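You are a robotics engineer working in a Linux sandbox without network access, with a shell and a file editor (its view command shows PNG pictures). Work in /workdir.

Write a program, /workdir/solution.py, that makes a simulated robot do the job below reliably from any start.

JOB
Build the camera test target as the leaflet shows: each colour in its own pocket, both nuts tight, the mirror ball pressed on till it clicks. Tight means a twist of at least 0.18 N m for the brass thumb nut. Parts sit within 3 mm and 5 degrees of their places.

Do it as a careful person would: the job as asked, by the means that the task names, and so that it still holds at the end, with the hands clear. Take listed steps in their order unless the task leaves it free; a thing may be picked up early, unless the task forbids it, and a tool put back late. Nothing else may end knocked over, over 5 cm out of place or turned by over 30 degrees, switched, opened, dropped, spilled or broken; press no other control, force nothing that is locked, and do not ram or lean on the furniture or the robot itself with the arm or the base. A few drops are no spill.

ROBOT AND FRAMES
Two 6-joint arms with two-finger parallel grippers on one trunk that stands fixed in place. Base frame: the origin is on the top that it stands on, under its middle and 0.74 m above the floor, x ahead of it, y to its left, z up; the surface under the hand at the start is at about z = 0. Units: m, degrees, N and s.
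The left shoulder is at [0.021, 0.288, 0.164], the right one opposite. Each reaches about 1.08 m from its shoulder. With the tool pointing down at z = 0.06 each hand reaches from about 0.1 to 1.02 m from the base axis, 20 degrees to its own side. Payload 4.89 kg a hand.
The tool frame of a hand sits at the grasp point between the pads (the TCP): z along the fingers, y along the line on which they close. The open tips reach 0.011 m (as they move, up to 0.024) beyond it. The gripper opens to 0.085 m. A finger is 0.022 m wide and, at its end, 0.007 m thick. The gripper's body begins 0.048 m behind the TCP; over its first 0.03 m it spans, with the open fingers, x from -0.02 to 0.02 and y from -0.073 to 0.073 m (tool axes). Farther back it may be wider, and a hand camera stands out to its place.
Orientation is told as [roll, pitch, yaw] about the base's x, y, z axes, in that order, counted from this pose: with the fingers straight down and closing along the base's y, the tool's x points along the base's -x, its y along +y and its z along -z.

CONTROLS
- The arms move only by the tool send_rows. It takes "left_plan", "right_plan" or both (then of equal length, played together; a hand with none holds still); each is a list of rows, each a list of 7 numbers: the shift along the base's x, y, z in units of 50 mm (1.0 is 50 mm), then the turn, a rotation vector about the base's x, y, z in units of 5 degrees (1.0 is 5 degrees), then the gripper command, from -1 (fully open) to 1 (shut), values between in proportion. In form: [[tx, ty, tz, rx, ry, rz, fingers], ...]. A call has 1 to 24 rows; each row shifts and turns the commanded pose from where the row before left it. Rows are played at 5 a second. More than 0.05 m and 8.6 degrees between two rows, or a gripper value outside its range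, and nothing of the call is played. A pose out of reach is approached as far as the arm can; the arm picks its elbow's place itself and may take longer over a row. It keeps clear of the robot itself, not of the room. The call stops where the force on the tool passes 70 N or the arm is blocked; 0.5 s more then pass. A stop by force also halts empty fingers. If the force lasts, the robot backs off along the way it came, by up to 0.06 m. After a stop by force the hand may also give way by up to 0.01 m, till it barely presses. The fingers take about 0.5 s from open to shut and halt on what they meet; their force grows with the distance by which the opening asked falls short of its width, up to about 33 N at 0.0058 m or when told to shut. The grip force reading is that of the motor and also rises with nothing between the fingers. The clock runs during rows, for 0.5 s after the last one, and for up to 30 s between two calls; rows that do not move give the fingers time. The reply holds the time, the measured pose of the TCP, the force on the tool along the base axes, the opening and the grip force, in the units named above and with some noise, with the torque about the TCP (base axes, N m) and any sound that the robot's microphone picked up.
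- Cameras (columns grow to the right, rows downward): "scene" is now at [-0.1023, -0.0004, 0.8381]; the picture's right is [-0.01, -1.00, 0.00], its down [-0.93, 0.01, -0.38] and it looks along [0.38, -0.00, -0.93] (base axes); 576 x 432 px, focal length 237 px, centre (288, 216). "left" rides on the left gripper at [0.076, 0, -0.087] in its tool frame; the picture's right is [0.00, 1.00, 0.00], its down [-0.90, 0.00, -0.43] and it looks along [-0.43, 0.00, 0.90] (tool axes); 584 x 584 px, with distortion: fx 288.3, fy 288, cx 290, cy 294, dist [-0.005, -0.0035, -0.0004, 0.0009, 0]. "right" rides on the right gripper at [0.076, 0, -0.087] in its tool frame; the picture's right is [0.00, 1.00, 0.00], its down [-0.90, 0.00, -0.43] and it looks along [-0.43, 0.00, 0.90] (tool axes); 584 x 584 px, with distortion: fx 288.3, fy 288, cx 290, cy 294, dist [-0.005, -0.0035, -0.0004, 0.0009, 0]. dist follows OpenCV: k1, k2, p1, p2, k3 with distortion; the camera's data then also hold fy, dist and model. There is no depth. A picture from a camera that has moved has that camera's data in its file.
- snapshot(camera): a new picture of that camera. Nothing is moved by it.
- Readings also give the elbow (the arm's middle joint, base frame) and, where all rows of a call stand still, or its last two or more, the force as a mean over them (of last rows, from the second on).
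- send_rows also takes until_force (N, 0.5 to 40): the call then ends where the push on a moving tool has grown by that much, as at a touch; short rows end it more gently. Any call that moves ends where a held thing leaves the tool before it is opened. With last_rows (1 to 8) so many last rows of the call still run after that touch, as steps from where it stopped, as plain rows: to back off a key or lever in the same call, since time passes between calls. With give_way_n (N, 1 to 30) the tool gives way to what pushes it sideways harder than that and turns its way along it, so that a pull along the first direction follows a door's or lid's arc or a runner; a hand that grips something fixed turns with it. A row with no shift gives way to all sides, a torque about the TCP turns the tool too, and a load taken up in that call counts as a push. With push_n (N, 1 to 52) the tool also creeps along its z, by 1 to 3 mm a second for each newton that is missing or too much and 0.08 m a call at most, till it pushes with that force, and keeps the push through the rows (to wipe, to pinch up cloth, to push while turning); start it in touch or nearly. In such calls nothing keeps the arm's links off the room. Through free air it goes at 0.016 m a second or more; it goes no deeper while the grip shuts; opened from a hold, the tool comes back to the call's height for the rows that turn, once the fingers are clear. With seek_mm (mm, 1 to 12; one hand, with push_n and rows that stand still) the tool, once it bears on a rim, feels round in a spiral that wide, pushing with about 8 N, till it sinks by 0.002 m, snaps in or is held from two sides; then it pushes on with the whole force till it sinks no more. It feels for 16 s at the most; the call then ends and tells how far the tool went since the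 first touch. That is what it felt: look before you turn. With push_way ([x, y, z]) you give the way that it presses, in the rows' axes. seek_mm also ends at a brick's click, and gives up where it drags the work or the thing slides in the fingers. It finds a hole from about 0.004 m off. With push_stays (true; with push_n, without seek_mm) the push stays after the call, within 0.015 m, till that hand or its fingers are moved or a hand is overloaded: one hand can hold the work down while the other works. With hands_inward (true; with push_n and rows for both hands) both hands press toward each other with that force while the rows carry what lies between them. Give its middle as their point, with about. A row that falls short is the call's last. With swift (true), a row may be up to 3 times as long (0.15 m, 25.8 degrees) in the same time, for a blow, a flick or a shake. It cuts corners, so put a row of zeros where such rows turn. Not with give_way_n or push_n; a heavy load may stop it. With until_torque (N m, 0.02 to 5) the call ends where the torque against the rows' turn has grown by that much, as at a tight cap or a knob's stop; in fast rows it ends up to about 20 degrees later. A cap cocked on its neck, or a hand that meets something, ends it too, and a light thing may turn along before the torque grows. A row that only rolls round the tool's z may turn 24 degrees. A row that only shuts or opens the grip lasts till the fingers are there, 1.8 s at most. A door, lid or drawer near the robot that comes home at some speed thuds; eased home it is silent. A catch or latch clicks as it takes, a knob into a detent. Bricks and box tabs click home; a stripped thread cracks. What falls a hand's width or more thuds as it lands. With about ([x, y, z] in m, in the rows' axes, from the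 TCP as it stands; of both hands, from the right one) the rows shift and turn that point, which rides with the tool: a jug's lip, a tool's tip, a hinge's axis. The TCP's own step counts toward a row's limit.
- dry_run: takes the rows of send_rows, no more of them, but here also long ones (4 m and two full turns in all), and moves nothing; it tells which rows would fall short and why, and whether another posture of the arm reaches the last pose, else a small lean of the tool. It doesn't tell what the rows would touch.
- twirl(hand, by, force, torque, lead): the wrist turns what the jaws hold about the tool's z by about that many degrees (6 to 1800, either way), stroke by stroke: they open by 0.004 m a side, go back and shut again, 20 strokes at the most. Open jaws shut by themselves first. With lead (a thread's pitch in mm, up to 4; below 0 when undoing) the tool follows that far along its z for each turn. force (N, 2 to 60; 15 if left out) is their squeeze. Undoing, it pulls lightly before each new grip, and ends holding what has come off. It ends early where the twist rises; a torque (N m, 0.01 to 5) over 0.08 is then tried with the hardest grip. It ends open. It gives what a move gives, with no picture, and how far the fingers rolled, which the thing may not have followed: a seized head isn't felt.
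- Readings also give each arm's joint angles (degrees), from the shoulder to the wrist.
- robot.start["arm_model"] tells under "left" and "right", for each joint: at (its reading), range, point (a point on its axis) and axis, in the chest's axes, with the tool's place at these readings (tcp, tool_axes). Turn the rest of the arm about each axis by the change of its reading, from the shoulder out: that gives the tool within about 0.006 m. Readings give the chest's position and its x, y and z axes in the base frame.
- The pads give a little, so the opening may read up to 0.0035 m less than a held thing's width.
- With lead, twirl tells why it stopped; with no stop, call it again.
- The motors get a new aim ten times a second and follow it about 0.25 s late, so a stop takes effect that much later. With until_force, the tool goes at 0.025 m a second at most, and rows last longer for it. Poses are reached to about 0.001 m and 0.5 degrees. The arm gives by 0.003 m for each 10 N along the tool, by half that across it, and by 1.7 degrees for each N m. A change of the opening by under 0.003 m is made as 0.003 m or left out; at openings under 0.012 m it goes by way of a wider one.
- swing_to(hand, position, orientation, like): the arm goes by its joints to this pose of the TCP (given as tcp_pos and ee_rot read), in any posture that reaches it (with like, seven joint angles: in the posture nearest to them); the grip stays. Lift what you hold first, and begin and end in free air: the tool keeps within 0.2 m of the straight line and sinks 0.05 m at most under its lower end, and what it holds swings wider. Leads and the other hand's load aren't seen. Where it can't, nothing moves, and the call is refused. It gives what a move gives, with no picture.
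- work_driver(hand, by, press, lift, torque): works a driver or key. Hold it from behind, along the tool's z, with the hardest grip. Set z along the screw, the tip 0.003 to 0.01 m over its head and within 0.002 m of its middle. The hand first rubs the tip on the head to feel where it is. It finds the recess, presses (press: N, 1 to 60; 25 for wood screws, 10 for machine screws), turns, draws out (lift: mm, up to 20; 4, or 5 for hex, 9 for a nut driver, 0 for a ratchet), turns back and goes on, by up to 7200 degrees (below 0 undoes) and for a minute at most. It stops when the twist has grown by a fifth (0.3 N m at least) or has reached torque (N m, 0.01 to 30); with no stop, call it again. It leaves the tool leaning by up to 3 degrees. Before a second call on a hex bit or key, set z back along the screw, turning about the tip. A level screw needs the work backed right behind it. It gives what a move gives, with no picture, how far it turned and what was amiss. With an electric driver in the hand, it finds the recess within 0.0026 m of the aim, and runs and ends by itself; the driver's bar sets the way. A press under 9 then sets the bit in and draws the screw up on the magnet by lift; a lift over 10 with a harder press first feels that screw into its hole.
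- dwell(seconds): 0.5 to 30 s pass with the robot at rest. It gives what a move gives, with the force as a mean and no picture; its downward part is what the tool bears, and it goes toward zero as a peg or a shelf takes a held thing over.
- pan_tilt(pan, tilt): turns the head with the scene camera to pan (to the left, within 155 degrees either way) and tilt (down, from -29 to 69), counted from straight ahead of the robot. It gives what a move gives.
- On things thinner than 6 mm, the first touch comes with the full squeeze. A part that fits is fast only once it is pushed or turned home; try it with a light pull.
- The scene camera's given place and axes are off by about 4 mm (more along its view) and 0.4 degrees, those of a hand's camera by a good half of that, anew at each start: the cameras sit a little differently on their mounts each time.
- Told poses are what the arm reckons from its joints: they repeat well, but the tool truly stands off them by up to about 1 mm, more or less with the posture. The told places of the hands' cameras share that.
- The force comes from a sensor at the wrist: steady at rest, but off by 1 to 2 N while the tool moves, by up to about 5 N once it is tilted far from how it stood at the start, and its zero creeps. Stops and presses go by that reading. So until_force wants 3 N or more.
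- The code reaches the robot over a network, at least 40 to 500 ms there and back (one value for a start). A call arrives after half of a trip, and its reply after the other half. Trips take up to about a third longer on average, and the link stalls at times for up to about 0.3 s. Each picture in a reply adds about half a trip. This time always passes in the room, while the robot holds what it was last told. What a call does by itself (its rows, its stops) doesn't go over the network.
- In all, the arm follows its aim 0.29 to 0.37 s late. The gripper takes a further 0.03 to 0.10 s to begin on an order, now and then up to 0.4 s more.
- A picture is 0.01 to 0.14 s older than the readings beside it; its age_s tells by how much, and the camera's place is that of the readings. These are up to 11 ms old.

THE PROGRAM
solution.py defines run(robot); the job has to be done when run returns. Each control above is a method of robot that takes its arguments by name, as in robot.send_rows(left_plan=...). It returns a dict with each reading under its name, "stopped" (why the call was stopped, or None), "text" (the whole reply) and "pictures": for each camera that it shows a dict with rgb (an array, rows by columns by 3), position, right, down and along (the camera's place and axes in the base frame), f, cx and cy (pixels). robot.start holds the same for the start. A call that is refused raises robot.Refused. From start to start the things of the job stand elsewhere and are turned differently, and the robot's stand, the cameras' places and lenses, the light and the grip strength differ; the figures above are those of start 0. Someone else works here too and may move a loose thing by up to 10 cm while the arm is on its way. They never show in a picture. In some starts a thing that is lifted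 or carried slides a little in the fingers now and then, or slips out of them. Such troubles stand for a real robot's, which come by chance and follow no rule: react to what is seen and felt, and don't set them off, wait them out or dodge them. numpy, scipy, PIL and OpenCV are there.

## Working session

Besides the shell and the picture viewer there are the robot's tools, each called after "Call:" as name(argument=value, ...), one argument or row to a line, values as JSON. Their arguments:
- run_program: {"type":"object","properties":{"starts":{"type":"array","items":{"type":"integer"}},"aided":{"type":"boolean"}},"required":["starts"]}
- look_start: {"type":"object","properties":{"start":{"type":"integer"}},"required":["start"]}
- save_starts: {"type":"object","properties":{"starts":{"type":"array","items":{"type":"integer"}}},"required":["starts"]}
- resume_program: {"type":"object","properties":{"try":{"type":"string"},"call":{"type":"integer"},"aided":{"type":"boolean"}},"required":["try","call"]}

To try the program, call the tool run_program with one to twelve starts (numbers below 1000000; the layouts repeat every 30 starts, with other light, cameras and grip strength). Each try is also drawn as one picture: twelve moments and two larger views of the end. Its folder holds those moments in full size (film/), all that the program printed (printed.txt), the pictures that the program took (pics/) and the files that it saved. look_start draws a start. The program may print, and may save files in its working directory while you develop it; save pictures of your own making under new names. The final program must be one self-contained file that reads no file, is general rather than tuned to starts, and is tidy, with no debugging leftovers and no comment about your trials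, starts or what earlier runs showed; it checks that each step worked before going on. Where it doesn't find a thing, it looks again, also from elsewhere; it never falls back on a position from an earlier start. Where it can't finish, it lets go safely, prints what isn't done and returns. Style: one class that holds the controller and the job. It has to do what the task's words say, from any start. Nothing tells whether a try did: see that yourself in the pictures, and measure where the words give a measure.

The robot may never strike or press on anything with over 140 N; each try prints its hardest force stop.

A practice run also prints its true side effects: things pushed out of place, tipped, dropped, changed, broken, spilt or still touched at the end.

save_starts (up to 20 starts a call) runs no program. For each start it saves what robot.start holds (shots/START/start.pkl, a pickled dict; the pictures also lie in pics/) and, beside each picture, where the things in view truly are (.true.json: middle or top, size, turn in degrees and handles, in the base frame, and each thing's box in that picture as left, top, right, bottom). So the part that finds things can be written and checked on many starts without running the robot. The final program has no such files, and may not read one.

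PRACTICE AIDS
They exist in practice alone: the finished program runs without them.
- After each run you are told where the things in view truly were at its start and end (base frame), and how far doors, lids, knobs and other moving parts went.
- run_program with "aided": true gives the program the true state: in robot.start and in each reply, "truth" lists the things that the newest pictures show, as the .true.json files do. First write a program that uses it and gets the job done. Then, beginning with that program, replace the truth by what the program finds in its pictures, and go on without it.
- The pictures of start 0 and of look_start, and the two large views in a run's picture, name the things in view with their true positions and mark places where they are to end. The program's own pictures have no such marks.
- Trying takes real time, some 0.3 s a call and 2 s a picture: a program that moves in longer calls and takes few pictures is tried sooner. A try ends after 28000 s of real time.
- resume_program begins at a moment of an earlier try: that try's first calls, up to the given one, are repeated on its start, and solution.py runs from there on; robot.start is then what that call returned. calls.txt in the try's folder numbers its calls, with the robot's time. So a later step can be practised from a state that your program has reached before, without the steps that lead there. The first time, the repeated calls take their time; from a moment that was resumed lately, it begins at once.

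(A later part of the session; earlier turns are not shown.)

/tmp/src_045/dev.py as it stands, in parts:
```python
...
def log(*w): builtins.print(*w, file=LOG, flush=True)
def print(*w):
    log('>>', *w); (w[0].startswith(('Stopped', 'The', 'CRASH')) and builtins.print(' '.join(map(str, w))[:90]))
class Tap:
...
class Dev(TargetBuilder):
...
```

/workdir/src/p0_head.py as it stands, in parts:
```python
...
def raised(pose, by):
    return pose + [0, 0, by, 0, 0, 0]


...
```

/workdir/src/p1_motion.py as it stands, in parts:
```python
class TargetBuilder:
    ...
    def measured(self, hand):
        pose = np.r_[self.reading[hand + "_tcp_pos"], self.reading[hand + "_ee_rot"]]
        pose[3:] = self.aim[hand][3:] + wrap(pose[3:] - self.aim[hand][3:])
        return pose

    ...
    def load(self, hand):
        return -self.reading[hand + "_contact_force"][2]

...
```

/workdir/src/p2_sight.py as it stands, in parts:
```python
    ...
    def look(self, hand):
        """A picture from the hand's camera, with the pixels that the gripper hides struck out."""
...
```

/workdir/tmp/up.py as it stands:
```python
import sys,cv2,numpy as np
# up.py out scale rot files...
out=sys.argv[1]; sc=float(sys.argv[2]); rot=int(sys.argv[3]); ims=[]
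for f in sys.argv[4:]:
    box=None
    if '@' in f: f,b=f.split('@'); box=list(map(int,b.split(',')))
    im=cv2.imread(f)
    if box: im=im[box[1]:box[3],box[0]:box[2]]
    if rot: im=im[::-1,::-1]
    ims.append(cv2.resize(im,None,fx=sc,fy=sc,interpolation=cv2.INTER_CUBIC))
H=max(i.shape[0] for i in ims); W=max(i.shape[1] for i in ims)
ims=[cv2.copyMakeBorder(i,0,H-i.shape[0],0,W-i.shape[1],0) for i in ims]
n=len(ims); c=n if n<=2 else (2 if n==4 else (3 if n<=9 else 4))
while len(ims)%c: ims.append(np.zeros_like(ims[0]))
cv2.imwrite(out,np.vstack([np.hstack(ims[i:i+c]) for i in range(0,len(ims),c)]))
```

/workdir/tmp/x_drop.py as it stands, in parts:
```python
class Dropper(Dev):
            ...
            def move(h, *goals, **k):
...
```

```bash
cd /workdir; cat src/p2_sight.py src/dev.py src/build.py; ls runs | tail -15; ls shots
```

```text
    # ---------------------------------------------------------------- seeing

    @staticmethod
    def camera_frame(picture):
        left, _, right = np.linalg.svd(np.array([picture["right"], picture["down"], picture["along"]], float).T)
        place = frame(picture["position"])
        place[:3, :3] = left @ right
        return place

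    def look(self, hand):
        """A picture from the hand's camera, with the pixels that the gripper hides struck out."""
        picture = self.robot.snapshot(camera=hand)["pictures"][hand]
        told = self.camera_frame(picture)
        view = SimpleNamespace(
            hand=hand, told=told, tool=told @ inverse(self.mount[hand]),
            image=cv2.GaussianBlur(picture["rgb"].astype(np.float32), (0, 0), 0.7),
            focal=np.array([picture["f"], picture.get("fy", picture["f"])]),
            centre=np.array([picture["cx"], picture["cy"]]), lens=picture.get("dist", [0.0] * 5),
            free=np.zeros(picture["rgb"].shape[:2], np.uint8))
        view.free[6:-6, 6:-6] = 1
        margin = 3 if hand in self.calibrated else 12
        for box in gripper_boxes(self.gap(hand))[:-3]:
            self.strike_out(view, carried(view.tool, corners(box)), margin)
        return view

    def strike_out(self, view, points, margin):
        inside = carried(inverse(self.camera(view)), points)
        pixels = inside[:, :2] / np.maximum(inside[:, 2:], 0.005) * view.focal + view.centre
        hull = cv2.convexHull(np.round(pixels).astype(np.int32))
        cv2.fillConvexPoly(view.free, hull, 0)
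        cv2.polylines(view.free, [hull], True, 0, 2 * margin)

    def camera(self, view):
        return view.told @ self.correction[view.hand]

    @staticmethod
    def project(view, camera, points):
        inside = (points - camera[:3, 3]) @ camera[:3, :3]
        depth = np.maximum(inside[..., 2], 1e-3)
        x, y = np.clip(inside[..., 0] / depth, -2, 2), np.clip(inside[..., 1] / depth, -2, 2)
        k1, k2, p1, p2, k3 = view.lens
        r2 = x * x + y * y
        gain = 1 + r2 * (k1 + r2 * (k2 + r2 * k3))
        bent = [x * gain + 2 * p1 * x * y + p2 * (r2 + 2 * x * x), y * gain + p1 * (r2 + 2 * y * y) + 2 * p2 * x * y]
        return np.stack(bent, -1) * view.focal + view.centre

    @staticmethod
    def sample(image, pixels, interpolation=cv2.INTER_LINEAR):
        maps = pixels.reshape(len(pixels), -1, 2).astype(np.float32)
        return cv2.remap(image, maps, None, interpolation).reshape(pixels.shape[:-1] + image.shape[2:])

    def colour_at(self, view, points):
        """The median colour at those of the points that the view shows; None if it shows under half of them."""
        pixels = self.project(view, self.camera(view), points)
        shown = self.sample(view.free, pixels, cv2.INTER_NEAREST) > 0
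        return np.median(self.sample(view.image, pixels)[shown], 0) if shown.mean() > 0.5 else None

    def visible_edges(self, view, camera, kind, place):
        """The outline's points that the view can show, in the part's frame, their pixels and picture normals."""
        eye = carried(inverse(place), camera[:3, 3])
        outline = OUTLINES[kind](eye) if kind in OUTLINES else self.outline(kind)
        outline = outline[((eye - outline[:, :3]) * outline[:, 6:9]).sum(1) >= 0]
        pixels = self.project(view, camera, carried(place, outline[:, :3]))
        along = self.project(view, camera, carried(place, outline[:, :3] + 1e-4 * outline[:, 3:6])) - pixels
        along /= np.linalg.norm(along, axis=1, keepdims=True) + 1e-12
        shown = self.sample(view.free, pixels, cv2.INTER_NEAREST) > 0
        return outline[shown], pixels[shown], np.c_[-along[:, 1], along[:, 0]][shown], shown.mean()

    def edge_offsets(self, view, pixels, normals, reach):
        """How far along each normal the picture's edge lies, and how plain it is."""
        steps = np.arange(-reach - 2, reach + 2.01, 0.25)
        across = np.array([-1.5, 0, 1.5])[:, None] * np.c_[normals[:, 1], -normals[:, 0]][:, None, None]
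        lines = pixels[:, None, None] + steps[:, None, None] * normals[:, None, None] + across
        profile = self.sample(view.image, lines).mean(2)
        slope = np.linalg.norm(profile[:, 4:] - profile[:, :-4], axis=-1)
        steps = steps[2:-2]
        before, at, after = slope[:, :-2], slope[:, 1:-1], slope[:, 2:]
        merit = ((at >= before) & (at > after)) * np.sqrt(at) * np.exp(-0.5 * (steps[1:-1] / reach) ** 2)
        best = np.arange(len(pixels)), merit.argmax(1)
        shift = (before - after)[best] / (2 * (before - 2 * at + after)[best] - 1e-6)
        strength = at[best] * (merit[best] > 0)
        return steps[1:-1][best[1]] + 0.25 * np.clip(shift, -1, 1), strength ** 2 / (strength ** 2 + 36)

    def agreement(self, view, kind, place):
        """How well the picture's edges run along the outline (1 at best), and the share of it in view."""
        outline, pixels, normals, share = self.visible_edges(view, self.camera(view), kind, place)
        if len(outline) < 6:
            return 0.0, 0.0
        offsets, plain = self.edge_offsets(view, pixels, normals, 1.5)
        tangents = np.c_[normals[:, 1], -normals[:, 0]]
        across, along = (((self.sample(view.image, pixels + way) - self.sample(view.image, pixels - way)) ** 2).sum(1)
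                         for way in (normals, tangents))
        return float(np.mean((across - along) / (across + along + 60) * np.exp(-0.5 * (offsets / 1.2) ** 2))), share

    def fit(self, views, kind, place, spread, reaches=(4, 2.5, 1.5, 1.5), pivot=None, calibrate=False):
        """Moves the place till the part's outline lies on the pictures' edges.

        `spread` tells how far the place may be off along and about the axes of `pivot`. With `calibrate`
        the camera's seat on the hand is fitted as well, and each view may be off by a little.
        """
        pivot = place if pivot is None else pivot
        from_pivot = inverse(pivot) @ place
        hand = views[0].hand
        spread = np.r_[spread, [0.003, 0.003, 0.005] + [0.006] * 3 + [0.0001] * 3 * len(views) if calibrate else []]

        def unpack(scaled):
            x = scaled * spread
            cameras = [self.camera(view) for view in views]
            if calibrate:
                seat = frame(x[6:9], x[9:12])
                cameras = [frame(shift) @ camera @ seat for shift, camera in zip(x[12:].reshape(-1, 3), cameras)]
            return pivot @ frame(x[:3], x[3:6]) @ from_pivot, cameras

        def errors(scaled, found, reach):
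            where, cameras = unpack(scaled)
            misses = [((self.project(view, cameras[k], carried(where, points)) - pixels) * normals).sum(1) * weight
                      for k, view, points, pixels, normals, weight in found]
            return np.concatenate(misses) / reach

        scaled = np.zeros(len(spread))
        for reach in reaches:
            where, cameras = unpack(scaled)
            found = []
            for k, view in enumerate(views):
                outline, pixels, normals, _ = self.visible_edges(view, cameras[k], kind, where)
                used = (outline[:, 9] == 0) | (reach < 2)
                if used.any():
                    offsets, plain = self.edge_offsets(view, pixels[used], normals[used], reach)
                    found.append((k, view, outline[used, :3], pixels[used] + offsets[:, None] * normals[used],
                                  normals[used], plain))
            if not found:
                break
            start, misses = scaled, errors(scaled, found, reach)
            nudged = np.array([errors(start + nudge, found, reach) for nudge in 1e-3 * np.eye(len(start))])
            slopes = (nudged - misses).T / 1e-3
            for _ in range(8):
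                weights = 2 / (1 + ((misses + slopes @ (scaled - start)) / 0.3) ** 2)
                normal = slopes.T * weights
                scaled = np.linalg.solve(normal @ slopes + np.eye(len(start)), normal @ (slopes @ start - misses))
        if calibrate:
            x = scaled * spread
            self.correction[hand] = self.correction[hand] @ frame(x[6:9], x[9:12])
        return unpack(scaled)[0]

    def edge_field(self, views, grid, level):
        """Edge directions (as doubled angles) on a level plane, as all the views agree on them."""
        points = np.dstack([*grid, np.full(grid[0].shape, level)])
        total, count = 0, 0
        for view in views:
            pixels = self.project(view, self.camera(view), points)
            flat = self.sample(view.image, pixels)
            dx, dy = (cv2.Sobel(flat, cv2.CV_32F, *order, scale=0.25) for order in ((1, 0), (0, 1)))
            xx, yy, xy = (cv2.GaussianBlur((a * b).sum(2), (0, 0), 0.6) for a, b in ((dx, dx), (dy, dy), (dx, dy)))
            shown = self.sample(view.free, pixels, cv2.INTER_NEAREST)
            total = total + np.dstack([xx - yy, 2 * xy]) * (shown / (xx + yy + 150))[..., None]
            count = count + shown
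        return (total / np.maximum(count, 1)[..., None]).astype(np.float32)

    def candidates(self, views, kind, area, count):
        """The level places in the area (x from, x to, y from, y to) that the part's outline suits best."""
        part, cell = PARTS[kind], 0.0015
        outline = self.outline(kind)
        outline = outline[(outline[:, 2] >= part.face) | (kind == "base")]
        levels = np.round(outline[:, 2], 2)
        pad = int(np.hypot(outline[:, 0], outline[:, 1]).max() / cell) + 2
        xs, ys = (np.arange(low - pad * cell, high + pad * cell, cell) for low, high in (area[:2], area[2:]))
        best = np.zeros((len(ys) - 2 * pad, len(xs) - 2 * pad, 3), np.float32)
        for foot in part.feet:
            layers = [(layer, self.edge_field(views, np.meshgrid(xs, ys), foot + np.median(layer[:, 2])))
                      for layer in (outline[levels == level] for level in np.unique(levels))]
            for yaw in np.radians(np.arange(0, part.period or 1, part.yaw_step)):
                score = 0
                for layer, field in layers:
                    turned = placed_outline(frame(turn=(0, 0, yaw)), layer)
                    column, row = (np.round(turned[:, :2] / cell).astype(int) + pad).T
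                    doubled = 2 * np.arctan2(turned[:, 4], turned[:, 3])
                    pattern = np.zeros((2 * pad + 1, 2 * pad + 1, 2), np.float32)
                    np.add.at(pattern, (row, column), -np.c_[np.cos(doubled), np.sin(doubled)] / len(outline))
                    score = score + cv2.matchTemplate(field, pattern, cv2.TM_CCORR)
                better = score > best[..., 0]
                best[better] = np.c_[score[better], np.tile((foot, yaw), (better.sum(), 1))]
        places, score = [], best[..., 0].copy()
        while len(places) < count and score.max() > 0.15:
            row, column = np.unravel_index(score.argmax(), score.shape)
            places.append(frame((xs[column + pad], ys[row + pad], best[row, column, 1]), (0, 0, best[row, column, 2])))
            cv2.circle(score, (int(column), int(row)), 10, 0, -1)
        return places

    def sparkle(self, view, place):
        """How busy the picture is, in both directions, where the middle of the mirror ball would show."""
        camera = self.camera(view)
        grid = np.stack(np.meshgrid(*[np.linspace(-0.012, 0.012, 13)] * 2), -1)
        points = carried(place, (0, 0, BALL_HEIGHT)) + grid @ camera[:3, :2].T
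        patch = np.log(self.sample(view.image, self.project(view, camera, points)) + 20)
        busy = min(np.minimum(np.abs(np.diff(patch.mean(2), axis=axis)), 0.25).mean() for axis in (0, 1))
        return min(busy / 0.1, 1.0)

    def rating(self, views, kind, place):
        """The agreement over the views that show a fair share of the part."""
        scores, shares = np.array([self.agreement(view, kind, place) for view in views]).T
        shares = shares * (shares > 0.3)
        if kind == "ball":
            scores = scores * [self.sparkle(view, place) for view in views]
        return float(scores @ shares / max(shares.sum(), 0.3))

    def outline(self, kind):
        if kind != "base":
            return PARTS[kind].outline
        plate = rectangle((0, 0, PLATE_TOP), 0.236, 0.18, 0.006)
        edges = [star((x, 0.063, PLATE_TOP)) for x in (-0.062, 0.062)]
        if self.mask_on_base is not None:
            mask = placed_outline(self.mask_on_base, PARTS["mask"].outline)
            return np.vstack(edges + [plate[plate[:, 1] > 0.04], mask])
        return np.vstack(edges + [plate] + [rectangle((x, y, PLATE_TOP), 0.038, 0.038, 0.007)
                                            for name, (x, y, _) in POCKETS.items() if name not in self.seated])



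import pickle, traceback, builtins
np.set_printoptions(precision=2, suppress=True, linewidth=200)
LOG = open('log.txt', 'w')
def log(*w): builtins.print(*w, file=LOG, flush=True)
def print(*w):
    log('>>', *w); (w[0].startswith(('Stopped', 'The', 'CRASH')) and builtins.print(' '.join(map(str, w))[:90]))
class Tap:
    def __init__(s, r): s.r = r; s.start = r.start; s.Refused = r.Refused; s.last = None; s.n = 0
    def __getattr__(s, n):
        def f(**k):
            s.n += 1
            o = getattr(s.r, n)(**k)
            if n == 'snapshot': s.last = o
            t = o['text']
            if 'heard' in t: log('      HEARD', s.n, [l for l in t.split('\n') if 'heard' in l])
            if o.get('stopped') and 'changed by as much' not in o['stopped']: log('      STOP', s.n, o['stopped'][:110])
            if 'seek_mm' in k: log('      SEEK', [l for l in t.split('\n') if 'went' in l])
            return o
        return f
def rel(a, b):
    d = inverse(a) @ b; return np.r_[d[:3, 3] * 1e3, np.degrees(cv2.Rodrigues(d[:3, :3])[0].ravel())]
def xyz(p): return np.r_[p[:3, 3] * 1e3, heading(p), tilt(p)]
class Dev(TargetBuilder):
    V = []
    EXTRA = False
    def note(s, *w):
        log(f"   [{s.robot.n} {s.reading['time_s']:.0f}s v{len(s.V)-1}]", *w)
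    def look(s, hand):
        v = super().look(hand); o = s.robot.last; p = dict(o['pictures'][hand]); rgb = p.pop('rgb'); n = f'v{len(s.V):02d}'
        cv2.imwrite(n + '.png', rgb[:, :, ::-1])
        s.V.append(dict(name=n, hand=hand, pic=p, truth=o.get('truth'), pose=s.measured(hand), gap=s.gap(hand), call=s.robot.n, corr=s.correction[hand].copy(),
            base=None if s.base is None else s.base.copy(), seated=set(s.seated), mob=s.mask_on_base, places=dict(s.places), white=dict(s.white), held=None if s.held is None else dict(vars(s.held)),
            state={k: pickle.loads(pickle.dumps(x)) for k, x in vars(s).items() if k in ('aim', 'opening', 'mount', 'correction', 'calibrated', 'seated', 'mask_on_base', 'white', 'base', 'places', 'homes', 'rear', 'working', 'held', 'turns', 'unloaded', 'tried', 'snags', 'chance')}))
        return v
    def examine(s, h, n, spot):
        super().examine(h, n, spot); p = s.places.get(n)
        s.note('spot', spot * 1e3, *(['-'] if p is None else [xyz(p), 'az %.0f' % np.degrees(np.arctan2(p[1, 2], p[0, 2]))]), s.truth(n, spot))
    def load(s, h): s.lastload = super().load(h); return s.lastload
    def is_fast(s, h):
        r = super().is_fast(h); s.note('  pull %.1f' % (s.lastload - s.unloaded), r); return r
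    def turn_nut(s, h, *a, **k):
        r = super().turn_nut(h, *a, **k); s.tw.append(round(s.reading[h + '_torque'][2] - s.t0, 2)); return r
    def twist(s, h, n, *a):
        s.tw = []; r = super().twist(h, n, *a); s.note(n, s.tw); return r
    def truth(s, name, near=None):
        k = {'nut': 'nut', 'ball': 'ball', 'mask': 'window'}.get(kind_of(name), name)
        T = [t for t in s.robot.last.get('truth') or [] if k in t['name']]
        if len(T) > 1: T = [min(T, key=lambda t: np.linalg.norm(t['centre'][:2] - (s.aim[s.working] if near is None else near)[:2]))]
        return ' '.join('T(%d %d f%d y%d t%d)' % (round(t['centre'][0] * 1e3), round(t['centre'][1] * 1e3), round(t['foot_top_z'][0] * 1e3), t['yaw'], t['tilt']) for t in T)
    def calibrate(s, h):
        super().calibrate(h); s.note('cal', h, rel(np.eye(4), s.correction[h]), xyz(s.base))
    def note_parts(s, v, a, k):
        super().note_parts(v, a, k); s.note('found', {n.split()[0]: xyz(p).round().astype(int).tolist()[:4] for n, p in s.places.items() if kind_of(n) == k})
    def pick(s, h, n):
        r = super().pick(h, n); s.note('picked', r, n, h, xyz(s.held.source), 'pose', s.held.pose[4:], s.gap(h)); return r
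    def follow_held(s, v):
        a = s.held.place; v0 = SimpleNamespace(**vars(v)); v0.free = v.free.copy()
        try: super().follow_held(v)
        finally: s.note('  held', rel(a, s.held.place), 'r%.2f' % s.rating([v0], s.held.kind, v.tool @ s.held.place), xyz(v.tool @ s.held.place), s.truth(s.held.name)); s.hv = v; s.b0 = s.base
    def line_up(s, h, n):
        g = super().line_up(h, n); s.note('  base', rel(s.b0, s.base), '%.2f %.2f' % s.agreement(s.hv, 'base', s.base), 'goal', g[3:]); s.goal = g; return g
    def above_seat(s, h, n):
        z = super().above_seat(h, n)
        if getattr(s, 'zn', 0) != s.robot.n: s.note('  above %.1f' % (z * 1e3), 'err', (s.measured(h) - s.goal) * [1e3, 1e3, 1e3, 1, 1, 1], 'F', s.reading[h + '_contact_force']); s.zn = s.robot.n
        return z
    def work_nut(s, n, t):
        r = super().work_nut(n, t); s.note('worked', n, t, r, 'turns %.2f' % s.turns[n], 'grip', s.gf); return r
    def regrip_nut(s, h, *a):
        r = super().regrip_nut(h, *a); s.gf = s.reading[h + '_gripper_force']; s.t0 = r; s.tw.append('|'); return r
    gf = 0; tw = []
    def locate(s, *a, **k):
        s.lastfit = super().locate(*a, **k); s.lastkind = a[1]; return s.lastfit
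    def sits(s, n, v):
        r = super().sits(n, v); p = s.lastfit
        s.note('  sits', n, r, rel(s.seat(n), p), 'r%.2f' % s.rating(v, s.lastkind, p), s.truth(n))
        return r
def run(robot):
    j = Dev(Tap(robot))
    try: j.build()
    except Exception: log(traceback.format_exc()); print('CRASH')
    pickle.dump(Dev.V, open('views.pkl', 'wb'))
import glob,sys
s=''.join(open(f).read() for f in sorted(glob.glob('/workdir/src/p*.py')))
if 'final' not in sys.argv: s+=open('/workdir/src/dev.py').read()
for a in sys.argv[1:]:
    if a.endswith('.py'): s+=open(a).read()
open('/workdir/solution.py','w').write(s); compile(s,'s','exec')
045_start109
045_start110
045_start111
045_start112
045_start113
045_start114
045_start115
045_start116
046_start117
046_start118
046_start119
046_start120
046_start121
046_start122
048_start120
0
1
10
11
12
120
13
14
15
150
16
17
18
180
19
2
20
21
22
23
24
25
26
27
28
29
3
4
5
6
7
8
9
```

```bash
cd /workdir; cat > tmp/x_room.py <<'EOF'

def run(robot):
    j = Dev(Tap(robot)); r = robot
    log({k: v for k, v in r.start.items() if k not in ('pictures', 'arm_model', 'truth', 'text')})
    j.reading = r.dwell(seconds=.5)
    for k in range(12):
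        s = j.move('left', raised(j.aim['left'], .01), until_force=5); log(j.measured('left'), s, j.reading['left_contact_force'], j.reading['left_torque'], j.reading['left_elbow'])
        if s: break
    j.move('left', raised(j.aim['left'], -.02)); 
    j.move('right', raised(j.aim['right'], .05), until_force=5)
    j.move('right', np.array([.34, -.3, .40, 0, 0, 0])); j.move('right', np.array([.34, -.3, .50, 0, -70, 40])); j.look('right')
    log(j.V[-1]['pic'])
    j.move('right', np.array([.34, -.3, .50, 0, -90, 0])); j.look('right')
    log(j.V[-1]['pic'])
EOF
python3 src/build.py tmp/x_room.py; cat runs/046_start120/log.txt | head -12; head -12 runs/046_start120/calls.txt | cut -c1-400; ls shots/120 shots/120/pics; cat shots/120/pics/000_scene.json
```

```text
      STOP 1 stopped in row 3 (left hand): the force on the tool passed its limit at 70 N (the readings are from after the 
      STOP 3 stopped in row 2 (left hand): the arm was blocked (hand on something outside); the commanded pose is now the m
   [27 37s v6] cal left [0.17 0.98 0.66 0.24 0.35 0.24] [230.46  18.16   0.   -93.66   0.  ]
   [33 46s v8] found {'mask': [299, 314, 15, 90]}
   [33 46s v8] found {'first': [197, 390, 5, 0], 'second': [196, 321, 3, 0]}
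   [33 46s v8] found {'ball': [191, 246, 0, 0]}
   [50 77s v13] cal right [ 1.61  0.04 -0.81  0.09 -0.    0.21] [230.76  19.04   0.   -93.68   0.  ]
   [56 86s v15] found {'blue': [234, -193, 3, -1], 'green': [311, -346, 4, 0], 'red': [225, -288, 4, 2], 'yellow': [314, -194, 4, -1], 'grey': [231, -345, 4, -1], 'white': [319, -257, 4, 60]}
   [68 103s v17]   pull 0.5 False
   [69 104s v17] picked True blue block right [ 233.98 -193.09    3.95   -0.97    0.2 ] pose [ 0. -1.] 0.036
   [75 110s v18] DROP blue block [231.35 -36.57 135.31] T(248 -122 f-1 y-92 t22)
>> blue block: the hand stopped on its way (dropped)
1 1.3 s send_rows
2 1.5 s dry_run
3 2.6 s send_rows
4 3.9 s send_rows
5 4.1 s dry_run
6 6.8 s send_rows
7 7.0 s dry_run
8 10.5 s send_rows
9 10.7 s snapshot
10 11.1 s dry_run
11 13.8 s send_rows
12 14.0 s snapshot
shots/120:
pics
start.pkl

shots/120/pics:
000_left.json
000_left.png
000_left.true.json
000_right.json
000_right.png
000_right.true.json
000_scene.json
000_scene.png
000_scene.true.json
{"position": [-0.1479, -0.6489, 0.7122], "right": [0.8013, -0.5983, 0.0], "down": [-0.4143, -0.5549, -0.7214], "along": [0.4316, 0.578, -0.6925], "f": 550.8, "cx": 288.0, "cy": 216.0, "age_s": 0.091}
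```

Call:
run_program(
  starts=[120],
  aided=true,
)

```text
start 120: the program ran to its end; ended at 19 s after 13 calls; force stops 0; side effects: none; picture: runs/049_start120/film.png
truly, at the start (base frame, m): target base middle [0.23, 0.019, 0.02], turned -93.0 degrees; red block middle [0.225, -0.289, 0.013], turned 92.0 degrees; green block middle [0.311, -0.347, 0.013], turned -91.0 degrees; blue block middle [0.233, -0.194, 0.013], turned -91.0 degrees; white block middle [0.318, -0.258, 0.013], turned 151.0 degrees; grey block middle [0.231, -0.346, 0.013], turned -91.0 degrees; yellow block middle [0.313, -0.195, 0.013], turned -91.0 degrees; window mask middle [0.298, 0.315, 0.025], turned -90.0 degrees; brass thumb nut middle [0.196, 0.39, 0.012], turned -90.0 degrees; brass thumb nut middle [0.196, 0.32, 0.012], turned -90.0 degrees; mirror ball middle [0.192, 0.245, 0.035], turned -90.0 degrees; yellow t-shirt middle [0.518, -0.371, 0.036], its own corners (two of the hem, then the upper outer ends) [[0.439, -0.375, 0.005], [0.511, -0.367, 0.005], [0.567, -0.469, 0.005], [0.463, -0.294, 0.005]], the middle of its top edge [0.602, -0.394, 0.009], 20% lying open; blue washing tub middle [0.515, -0.38, 0.043], turned -90.0 degrees; target leaflet middle [0.518, 0.042, 0.133], turned -95.0 degrees; folded blue t-shirt middle [0.535, 0.485, 0.031], turned -89.0 degrees; folded red t-shirt middle [0.545, 0.489, 0.01], turned -91.0 degrees
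truly, at the end (base frame, m): target base middle [0.23, 0.019, 0.02], turned -93.0 degrees; green block middle [0.311, -0.347, 0.013], turned -91.0 degrees; white block middle [0.318, -0.258, 0.013], turned 151.0 degrees; grey block middle [0.231, -0.346, 0.013], turned -91.0 degrees; yellow block middle [0.313, -0.195, 0.013], turned -91.0 degrees; window mask middle [0.298, 0.315, 0.025], turned -90.0 degrees; brass thumb nut middle [0.196, 0.32, 0.012], turned -90.0 degrees; mirror ball middle [0.192, 0.245, 0.035], turned -90.0 degrees; target leaflet middle [0.518, 0.042, 0.133], turned -95.0 degrees; folded blue t-shirt middle [0.535, 0.485, 0.031], turned -89.0 degrees; folded red t-shirt middle [0.545, 0.489, 0.01], turned -91.0 degrees
```

```bash
cd /workdir; cat runs/049_start120/log.txt; ls runs/049_start120; python3 tmp/up.py tmp/a.png 1 0 runs/049_start120/v00.png runs/049_start120/v01.png shots/120/pics/000_scene.png shots/120/pics/000_left.png
```

```text
{'stopped': None, 'time_s': 0.0, 'left_tcp_pos': [0.6442, 0.2489, 0.2658], 'left_ee_rot': [0.0, 0.0, 0.0], 'left_contact_force': [0.0, 0.0, 0.0], 'left_torque': [0.0, 0.0, 0.0], 'left_finger_gap': 0.0852, 'left_gripper_force': 0.0, 'left_joint angles': [3.6, 14.7, 0.0, 85.2, 99.9, 90.0, 3.6], 'left_elbow': [0.1672, 0.406, 0.5751], 'right_tcp_pos': [0.5125, -0.2992, 0.2964], 'right_ee_rot': [0.1, 0.0, 0.1], 'right_contact_force': [0.0, 0.0, 0.0], 'right_torque': [0.0, 0.0, 0.0], 'right_finger_gap': 0.0852, 'right_gripper_force': 0.1, 'right_joint angles': [-1.7, -5.4, 0.0, 102.6, 97.2, 89.9, -1.8], 'right_elbow': [0.0199, -0.4119, 0.587], 'chest position': [0.0, -0.0, 0.164], 'chest axes': [[1.0, 0.0, 0.0], [0.0, 1.0, 0.0], [0.0, 0.0, 1.0]]}
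[0.64 0.25 0.28 0.   0.   0.  ] None [-0.2, 0.2, -0.6] [-0.02, -0.03, -0.02] [0.1651, 0.4059, 0.576]
[0.64 0.25 0.29 0.   0.   0.  ] None [0.0, 0.2, -0.2] [-0.03, -0.01, -0.02] [0.164, 0.4059, 0.5759]
[0.64 0.25 0.3  0.   0.   0.  ] None [0.1, 0.1, -0.4] [0.0, 0.01, -0.02] [0.1631, 0.407, 0.5759]
[0.64 0.25 0.3  0.   0.2  0.  ] None [0.1, -0.1, -0.1] [0.03, 0.02, -0.01] [0.162, 0.4071, 0.5761]
      STOP 5 stopped in row 1 (left hand): the arm was blocked (hand on something outside); the commanded pose is now the m
[0.63 0.25 0.3  0.   0.8  0.  ] stopped in row 1 (left hand): the arm was blocked (hand on something outside); the commanded pose is now the measured one [0.2, 0.0, -0.1] [0.03, 0.02, -0.01] [0.1499, 0.407, 0.5792]
{'position': array([ 0.24, -0.34,  0.47]), 'right': array([-0.38,  0.92, -0.  ]), 'down': array([0.39, 0.16, 0.91]), 'along': array([ 0.84,  0.34, -0.42]), 'f': 288.3, 'cx': 290.0, 'cy': 294.0, 'fy': 288.0, 'dist': array([-0.01, -0.  , -0.  ,  0.  ,  0.  ]), 'model': 'radial', 'age_s': 0.018}
{'position': array([ 0.24, -0.34,  0.47]), 'right': array([-0.38,  0.92, -0.  ]), 'down': array([0.39, 0.16, 0.91]), 'along': array([ 0.84,  0.34, -0.43]), 'f': 288.3, 'cx': 290.0, 'cy': 294.0, 'fy': 288.0, 'dist': array([-0.01, -0.  , -0.  ,  0.  ,  0.  ]), 'model': 'radial', 'age_s': 0.018}
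calls.txt
film
film.png
log.txt
pics
printed.txt
solution.py
v00.png
v01.png
```

View /workdir/tmp/a.png

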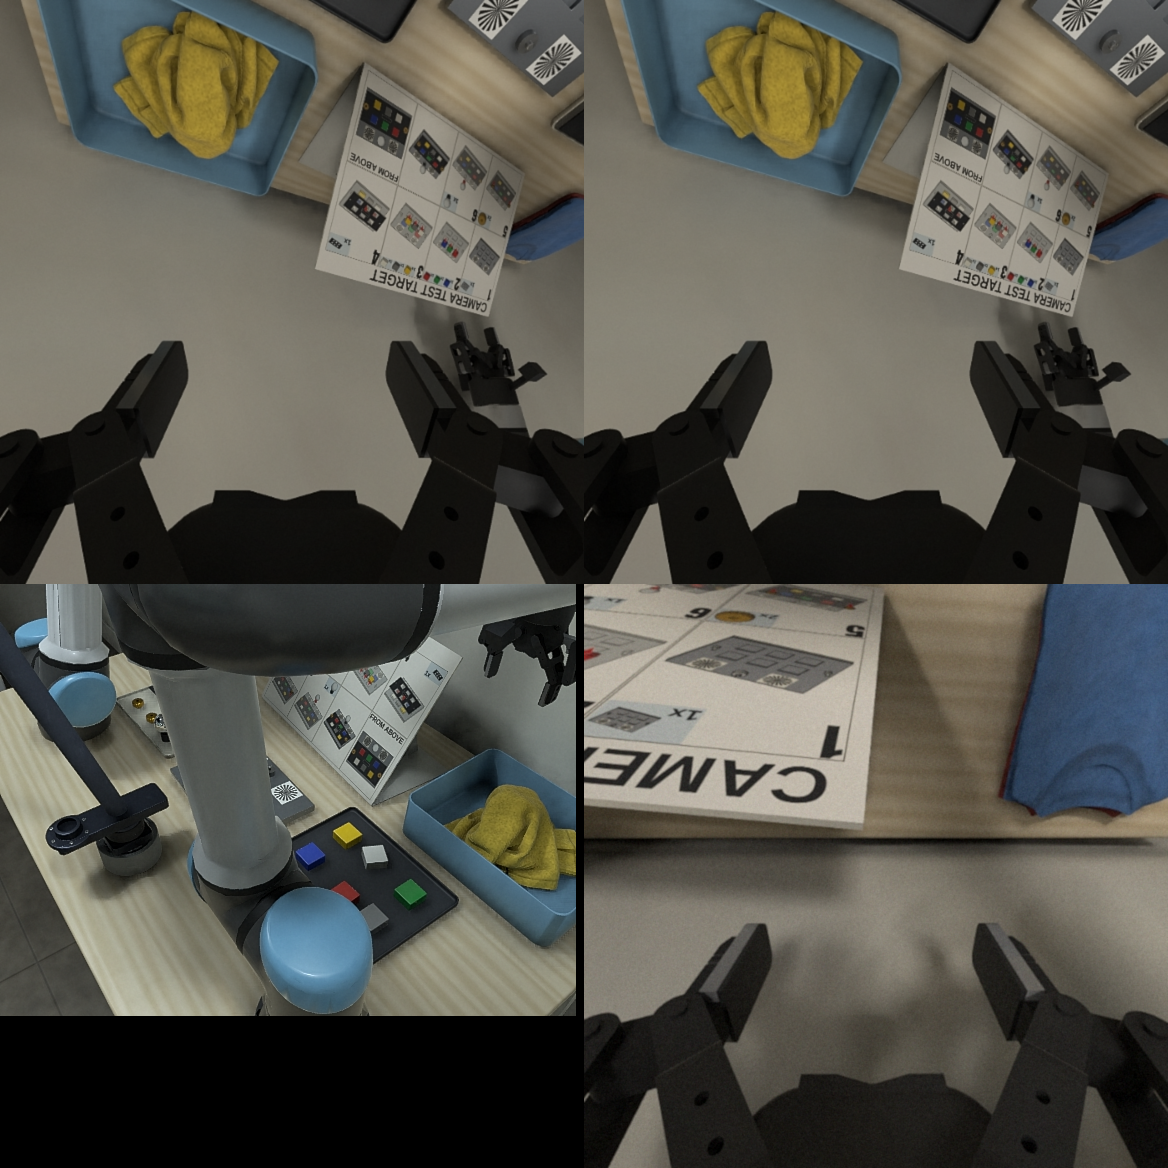

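View /workdir/runs/049_start120/film.png

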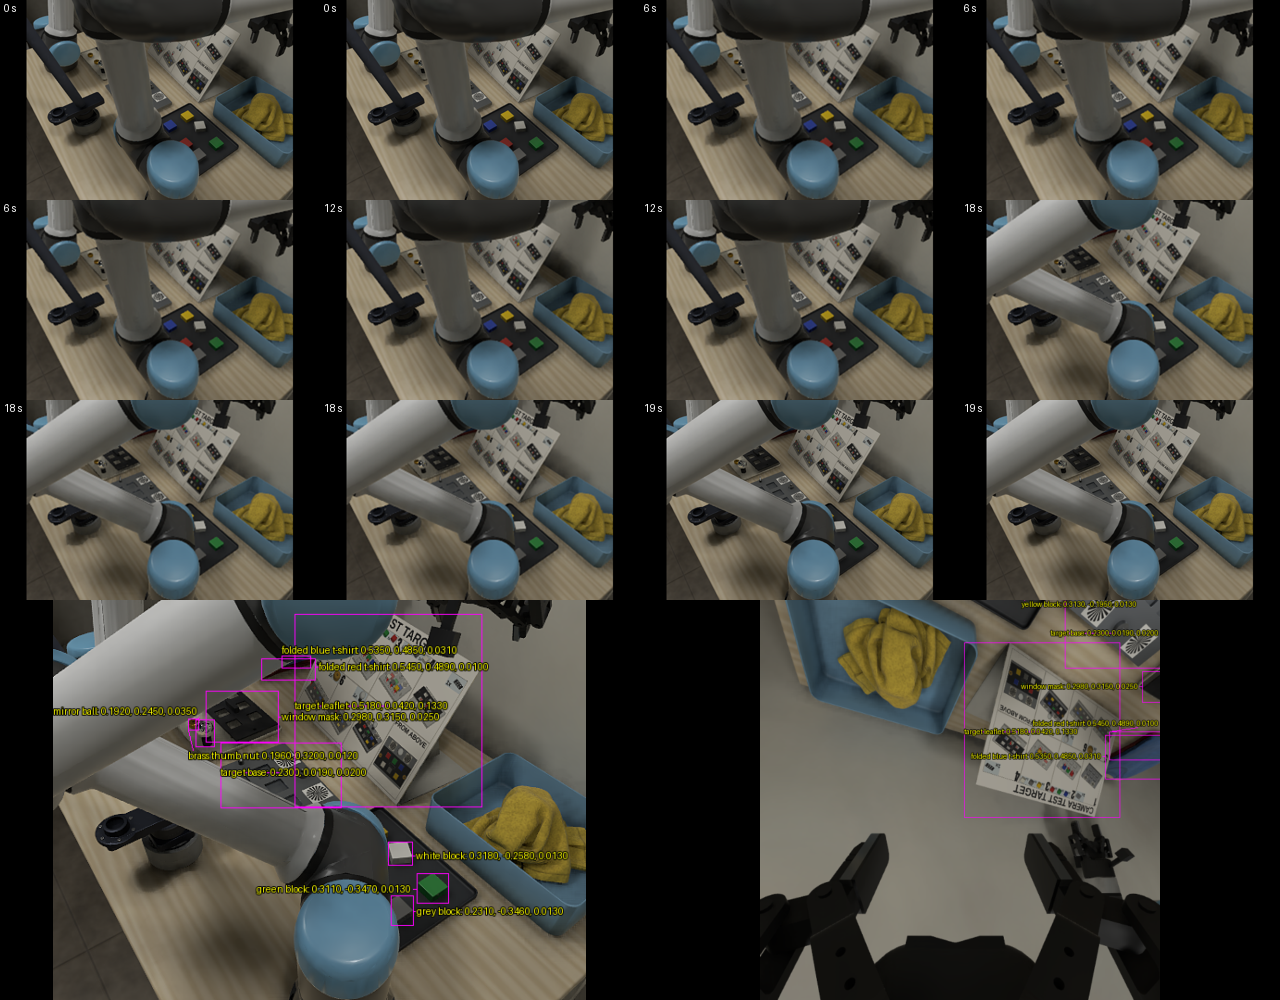

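```bash
cd /workdir; python3 - <<'EOF'
import pickle,glob,os
for d in sorted(glob.glob('shots/*'),key=lambda s:int(s.split('/')[1])):
    s=pickle.load(open(d+'/start.pkl','rb'))
    print(d[6:], s['left_tcp_pos'], s['right_tcp_pos'], s['left_ee_rot'], s['pictures']['scene']['position'], [k for k in s if 'head' in k])
EOF
```

```text
0 [0.544, 0.1371, 0.3317] [0.4993, -0.2548, 0.2809] [0.0, 0.0, 0.0] [-1.023e-01 -4.000e-04  8.381e-01] ['head pan, tilt']
1 [0.5516, 0.1058, 0.2635] [0.5309, -0.3785, 0.3157] [0.0, -0.1, 0.1] [-0.0656 -0.0654  1.057 ] []
2 [0.4742, -0.0131, 0.2743] [0.5666, -0.4754, 0.2934] [0.0, 0.0, 0.0] [-0.1031 -0.0032  0.8375] ['head pan, tilt']
3 [0.5517, 0.0994, 0.316] [0.508, -0.4415, 0.3151] [0.0, 0.0, 0.0] [-0.553   1.0938  1.1458] []
4 [0.5574, 0.0672, 0.2626] [0.5574, -0.4831, 0.3403] [0.0, -0.1, 0.1] [0.0478 0.0672 1.1133] []
5 [0.5358, 0.1673, 0.2977] [0.489, -0.274, 0.3198] [0.0, 0.0, 0.1] [-0.0494 -0.1446  1.0447] []
6 [0.5455, 0.1272, 0.2862] [0.5157, -0.3751, 0.3279] [0.0, 0.1, 0.0] [ 0.0417 -0.7497  0.6653] []
7 [0.5411, 0.1496, 0.3134] [0.631, -0.3478, 0.3214] [0.0, -0.1, 0.1] [-0.1003  0.0072  0.84  ] ['head pan, tilt']
8 [0.5511, 0.1038, 0.3403] [0.5436, -0.3338, 0.3303] [0.0, 0.0, 0.0] [0.0722 0.0394 1.0558] []
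9 [0.5706, 0.2803, 0.2865] [0.6659, -0.3314, 0.2836] [0.2, 0.0, -0.3] [ 0.0162 -0.0264  1.0901] []
10 [0.5476, 0.1222, 0.2982] [0.6491, -0.4454, 0.2896] [0.0, 0.0, 0.0] [-0.038  -0.0548  1.1147] []
11 [0.4396, 0.1791, 0.2699] [0.5403, -0.2504, 0.3198] [0.0, 0.0, 0.0] [-0.0365  0.7506  0.6863] []
12 [0.514, 0.2245, 0.2993] [0.5462, -0.239, 0.3172] [0.0, 0.0, 0.0] [-0.0434 -0.0133  1.0341] []
13 [0.4809, 0.2891, 0.2881] [0.5526, -0.0988, 0.3218] [0.0, 0.0, 0.0] [-0.0637 -0.0663  1.0234] []
14 [0.6017, 0.1689, 0.294] [0.5736, -0.4257, 0.3452] [0.0, 0.0, 0.0] [-0.0834  0.8064  0.4727] []
15 [0.5938, 0.3463, 0.341] [0.529, -0.1869, 0.271] [0.0, 0.0, 0.0] [ 0.0971 -0.0022  1.0571] []
16 [0.5109, 0.2323, 0.325] [0.6178, -0.3077, 0.2793] [0.0, 0.0, 0.1] [-0.0941  0.0065  0.8455] ['head pan, tilt']
17 [0.5523, 0.0981, 0.2573] [0.5378, -0.3245, 0.248] [0.0, 0.0, 0.0] [0.0742 0.7344 0.6587] []
18 [0.5376, 0.1598, 0.2764] [0.5484, -0.2455, 0.2991] [0.0, 0.0, 0.0] [0.0345 0.0268 1.0825] []
19 [0.5101, 0.2341, 0.2776] [0.6423, -0.3185, 0.2837] [0.0, -0.1, 0.0] [-0.0973  0.0017  0.8422] ['head pan, tilt']
20 [0.6082, 0.284, 0.2427] [0.6227, -0.2857, 0.2928] [0.0, 0.0, 0.0] [-0.0442  0.0036  1.0911] []
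21 [0.5701, 0.1675, 0.3112] [0.552, -0.4262, 0.286] [-0.1, 0.0, 0.0] [ 0.0195 -0.0297  1.1096] []
22 [0.6184, 0.1668, 0.3013] [0.6867, -0.341, 0.2583] [-0.1, 0.0, 0.0] [0.0275 0.858  0.5183] []
23 [0.5067, 0.2409, 0.2728] [0.5806, -0.1975, 0.2925] [0.0, 0.0, 0.0] [-0.023   0.9452  0.3347] []
24 [0.5389, 0.1551, 0.2766] [0.6286, -0.2825, 0.2942] [0.0, 0.0, 0.0] [0.054  0.871  0.5732] []
25 [0.5581, 0.3797, 0.2732] [0.5456, -0.1292, 0.3327] [0.0, 0.1, 0.0] [ 0.0233 -0.06    1.0604] []
26 [0.5292, 0.1852, 0.275] [0.5665, -0.3355, 0.2752] [0.0, 0.0, 0.0] [0.0374 0.763  0.7568] []
27 [0.641, 0.0927, 0.2677] [0.624, -0.3865, 0.3249] [0.0, 0.0, 0.0] [-0.0085  0.0371  1.1013] []
28 [0.541, 0.1505, 0.3273] [0.5501, -0.328, 0.3293] [0.0, 0.0, 0.0] [-0.3356 -0.8759  0.8741] []
29 [0.5521, 0.0989, 0.2812] [0.6053, -0.357, 0.2923] [0.0, 0.0, 0.0] [7.0000e-04 4.4700e-02 1.0638e+00] []
120 [0.6442, 0.2489, 0.2658] [0.5125, -0.2992, 0.2964] [0.0, 0.0, 0.0] [-0.1479 -0.6489  0.7122] []
150 [0.5364, 0.1648, 0.2652] [0.595, -0.3662, 0.2565] [0.0, 0.0, 0.1] [-0.0386  0.8236  0.6485] []
180 [0.5161, 0.218, 0.3072] [0.5469, -0.3307, 0.2712] [0.0, 0.1, 0.0] [-0.0041  0.0443  1.0891] []
```

```bash
cd /workdir; python3 tmp/up.py tmp/a.png 1 0 shots/3/pics/000_scene.png shots/28/pics/000_scene.png shots/23/pics/000_scene.png shots/14/pics/000_scene.png shots/22/pics/000_scene.png shots/150/pics/000_scene.png; for r in runs/0[34]*; do grep -H "STOP [1-7] " $r/log.txt 2>/dev/null; done | cut -c1-150
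```

```text
runs/046_start120/log.txt:      STOP 1 stopped in row 3 (left hand): the force on the tool passed its limit at 70 N (the readings are from after the 
runs/046_start120/log.txt:      STOP 3 stopped in row 2 (left hand): the arm was blocked (hand on something outside); the commanded pose is now the m
runs/049_start120/log.txt:      STOP 5 stopped in row 1 (left hand): the arm was blocked (hand on something outside); the commanded pose is now the m
```

View /workdir/tmp/a.png

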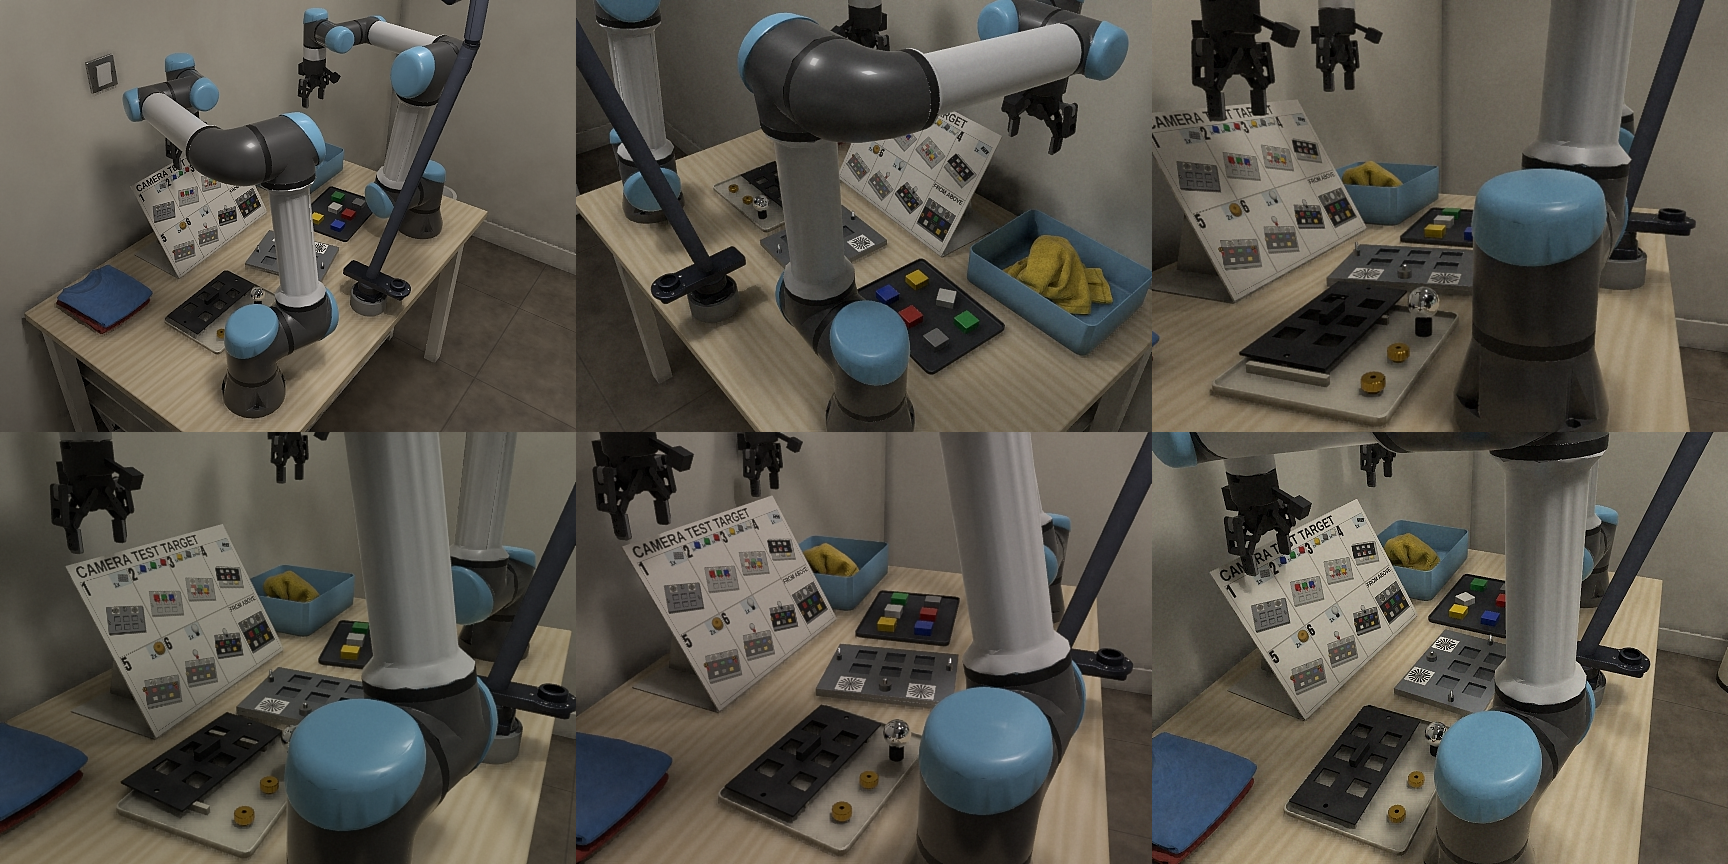

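```bash
cd /workdir; python3 tmp/up.py tmp/a.png 5 0 shots/3/pics/000_scene.png@60,30,200,150; python3 - <<'EOF'
import json,numpy as np,glob
c=json.load(open('shots/3/pics/000_scene.json'))
for px in ((85,62),(116,55),(118,84),(92,94)):
    d=np.array(c['along'])+np.array(c['right'])*(px[0]-c['cx'])/c['f']+np.array(c['down'])*(px[1]-c['cy'])/c['f']
    print([ (np.array(c['position'])+d*(x-c['position'][0])/d[0]).round(3).tolist() for x in (.69,.73,.77)])
for s in range(30):
    for f in glob.glob(f'shots/{s}/pics/*.true.json'):
        T=json.load(open(f)); T=T if isinstance(T,list) else T.get('things',T)
        L=[t for t in T if 'leaflet' in t['name']]
        if L: print(s,L[0]['centre'],L[0].get('foot_top_z'),L[0].get('yaw')); break
EOF
```

```text
[[0.69, 0.273, 0.621], [0.73, 0.246, 0.604], [0.77, 0.22, 0.587]]
[[0.69, 0.179, 0.611], [0.73, 0.15, 0.594], [0.77, 0.12, 0.577]]
[[0.69, 0.188, 0.536], [0.73, 0.159, 0.516], [0.77, 0.13, 0.497]]
[[0.69, 0.271, 0.537], [0.73, 0.245, 0.517], [0.77, 0.218, 0.497]]
0 [0.518, 0.042, 0.133] [0.0, 0.265] -95.0
1 [0.568, -0.023, 0.133] [0.0, 0.265] -98.0
2 [0.521, -0.055, 0.133] [0.0, 0.265] -80.0
3 [0.591, 0.037, 0.133] [0.0, 0.265] -89.0
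4 [0.581, -0.019, 0.133] [0.0, 0.265] -93.0
5 [0.547, 0.016, 0.133] [0.0, 0.265] -92.0
6 [0.581, 0.033, 0.133] [0.0, 0.265] -91.0
7 [0.546, 0.067, 0.133] [0.0, 0.265] -84.0
8 [0.59, -0.042, 0.133] [0.0, 0.265] -87.0
9 [0.592, 0.019, 0.133] [0.0, 0.265] -93.0
10 [0.607, 0.025, 0.133] [0.0, 0.265] -91.0
11 [0.481, 0.024, 0.133] [0.0, 0.265] -90.0
12 [0.543, 0.021, 0.133] [0.0, 0.265] -85.0
13 [0.587, 0.057, 0.133] [0.0, 0.265] -94.0
14 [0.558, 0.022, 0.133] [0.0, 0.265] -90.0
15 [0.617, 0.051, 0.133] [0.0, 0.265] -90.0
16 [0.534, 0.07, 0.133] [0.0, 0.265] -88.0
17 [0.601, -0.007, 0.133] [0.0, 0.265] -90.0
18 [0.553, 0.021, 0.133] [0.0, 0.265] -91.0
19 [0.543, 0.012, 0.133] [0.0, 0.265] -85.0
20 [0.512, 0.068, 0.133] [0.0, 0.265] -95.0
21 [0.565, 0.023, 0.133] [0.0, 0.265] -89.0
22 [0.584, -0.027, 0.133] [0.0, 0.265] -96.0
23 [0.6, 0.07, 0.133] [0.0, 0.265] -91.0
24 [0.553, 0.047, 0.133] [0.0, 0.265] -92.0
25 [0.581, 0.068, 0.133] [0.0, 0.265] -94.0
26 [0.526, 0.014, 0.133] [0.0, 0.265] -98.0
27 [0.553, 0.03, 0.133] [0.0, 0.265] -97.0
28 [0.576, 0.001, 0.133] [0.0, 0.265] -94.0
29 [0.579, 0.006, 0.133] [0.0, 0.265] -92.0
```

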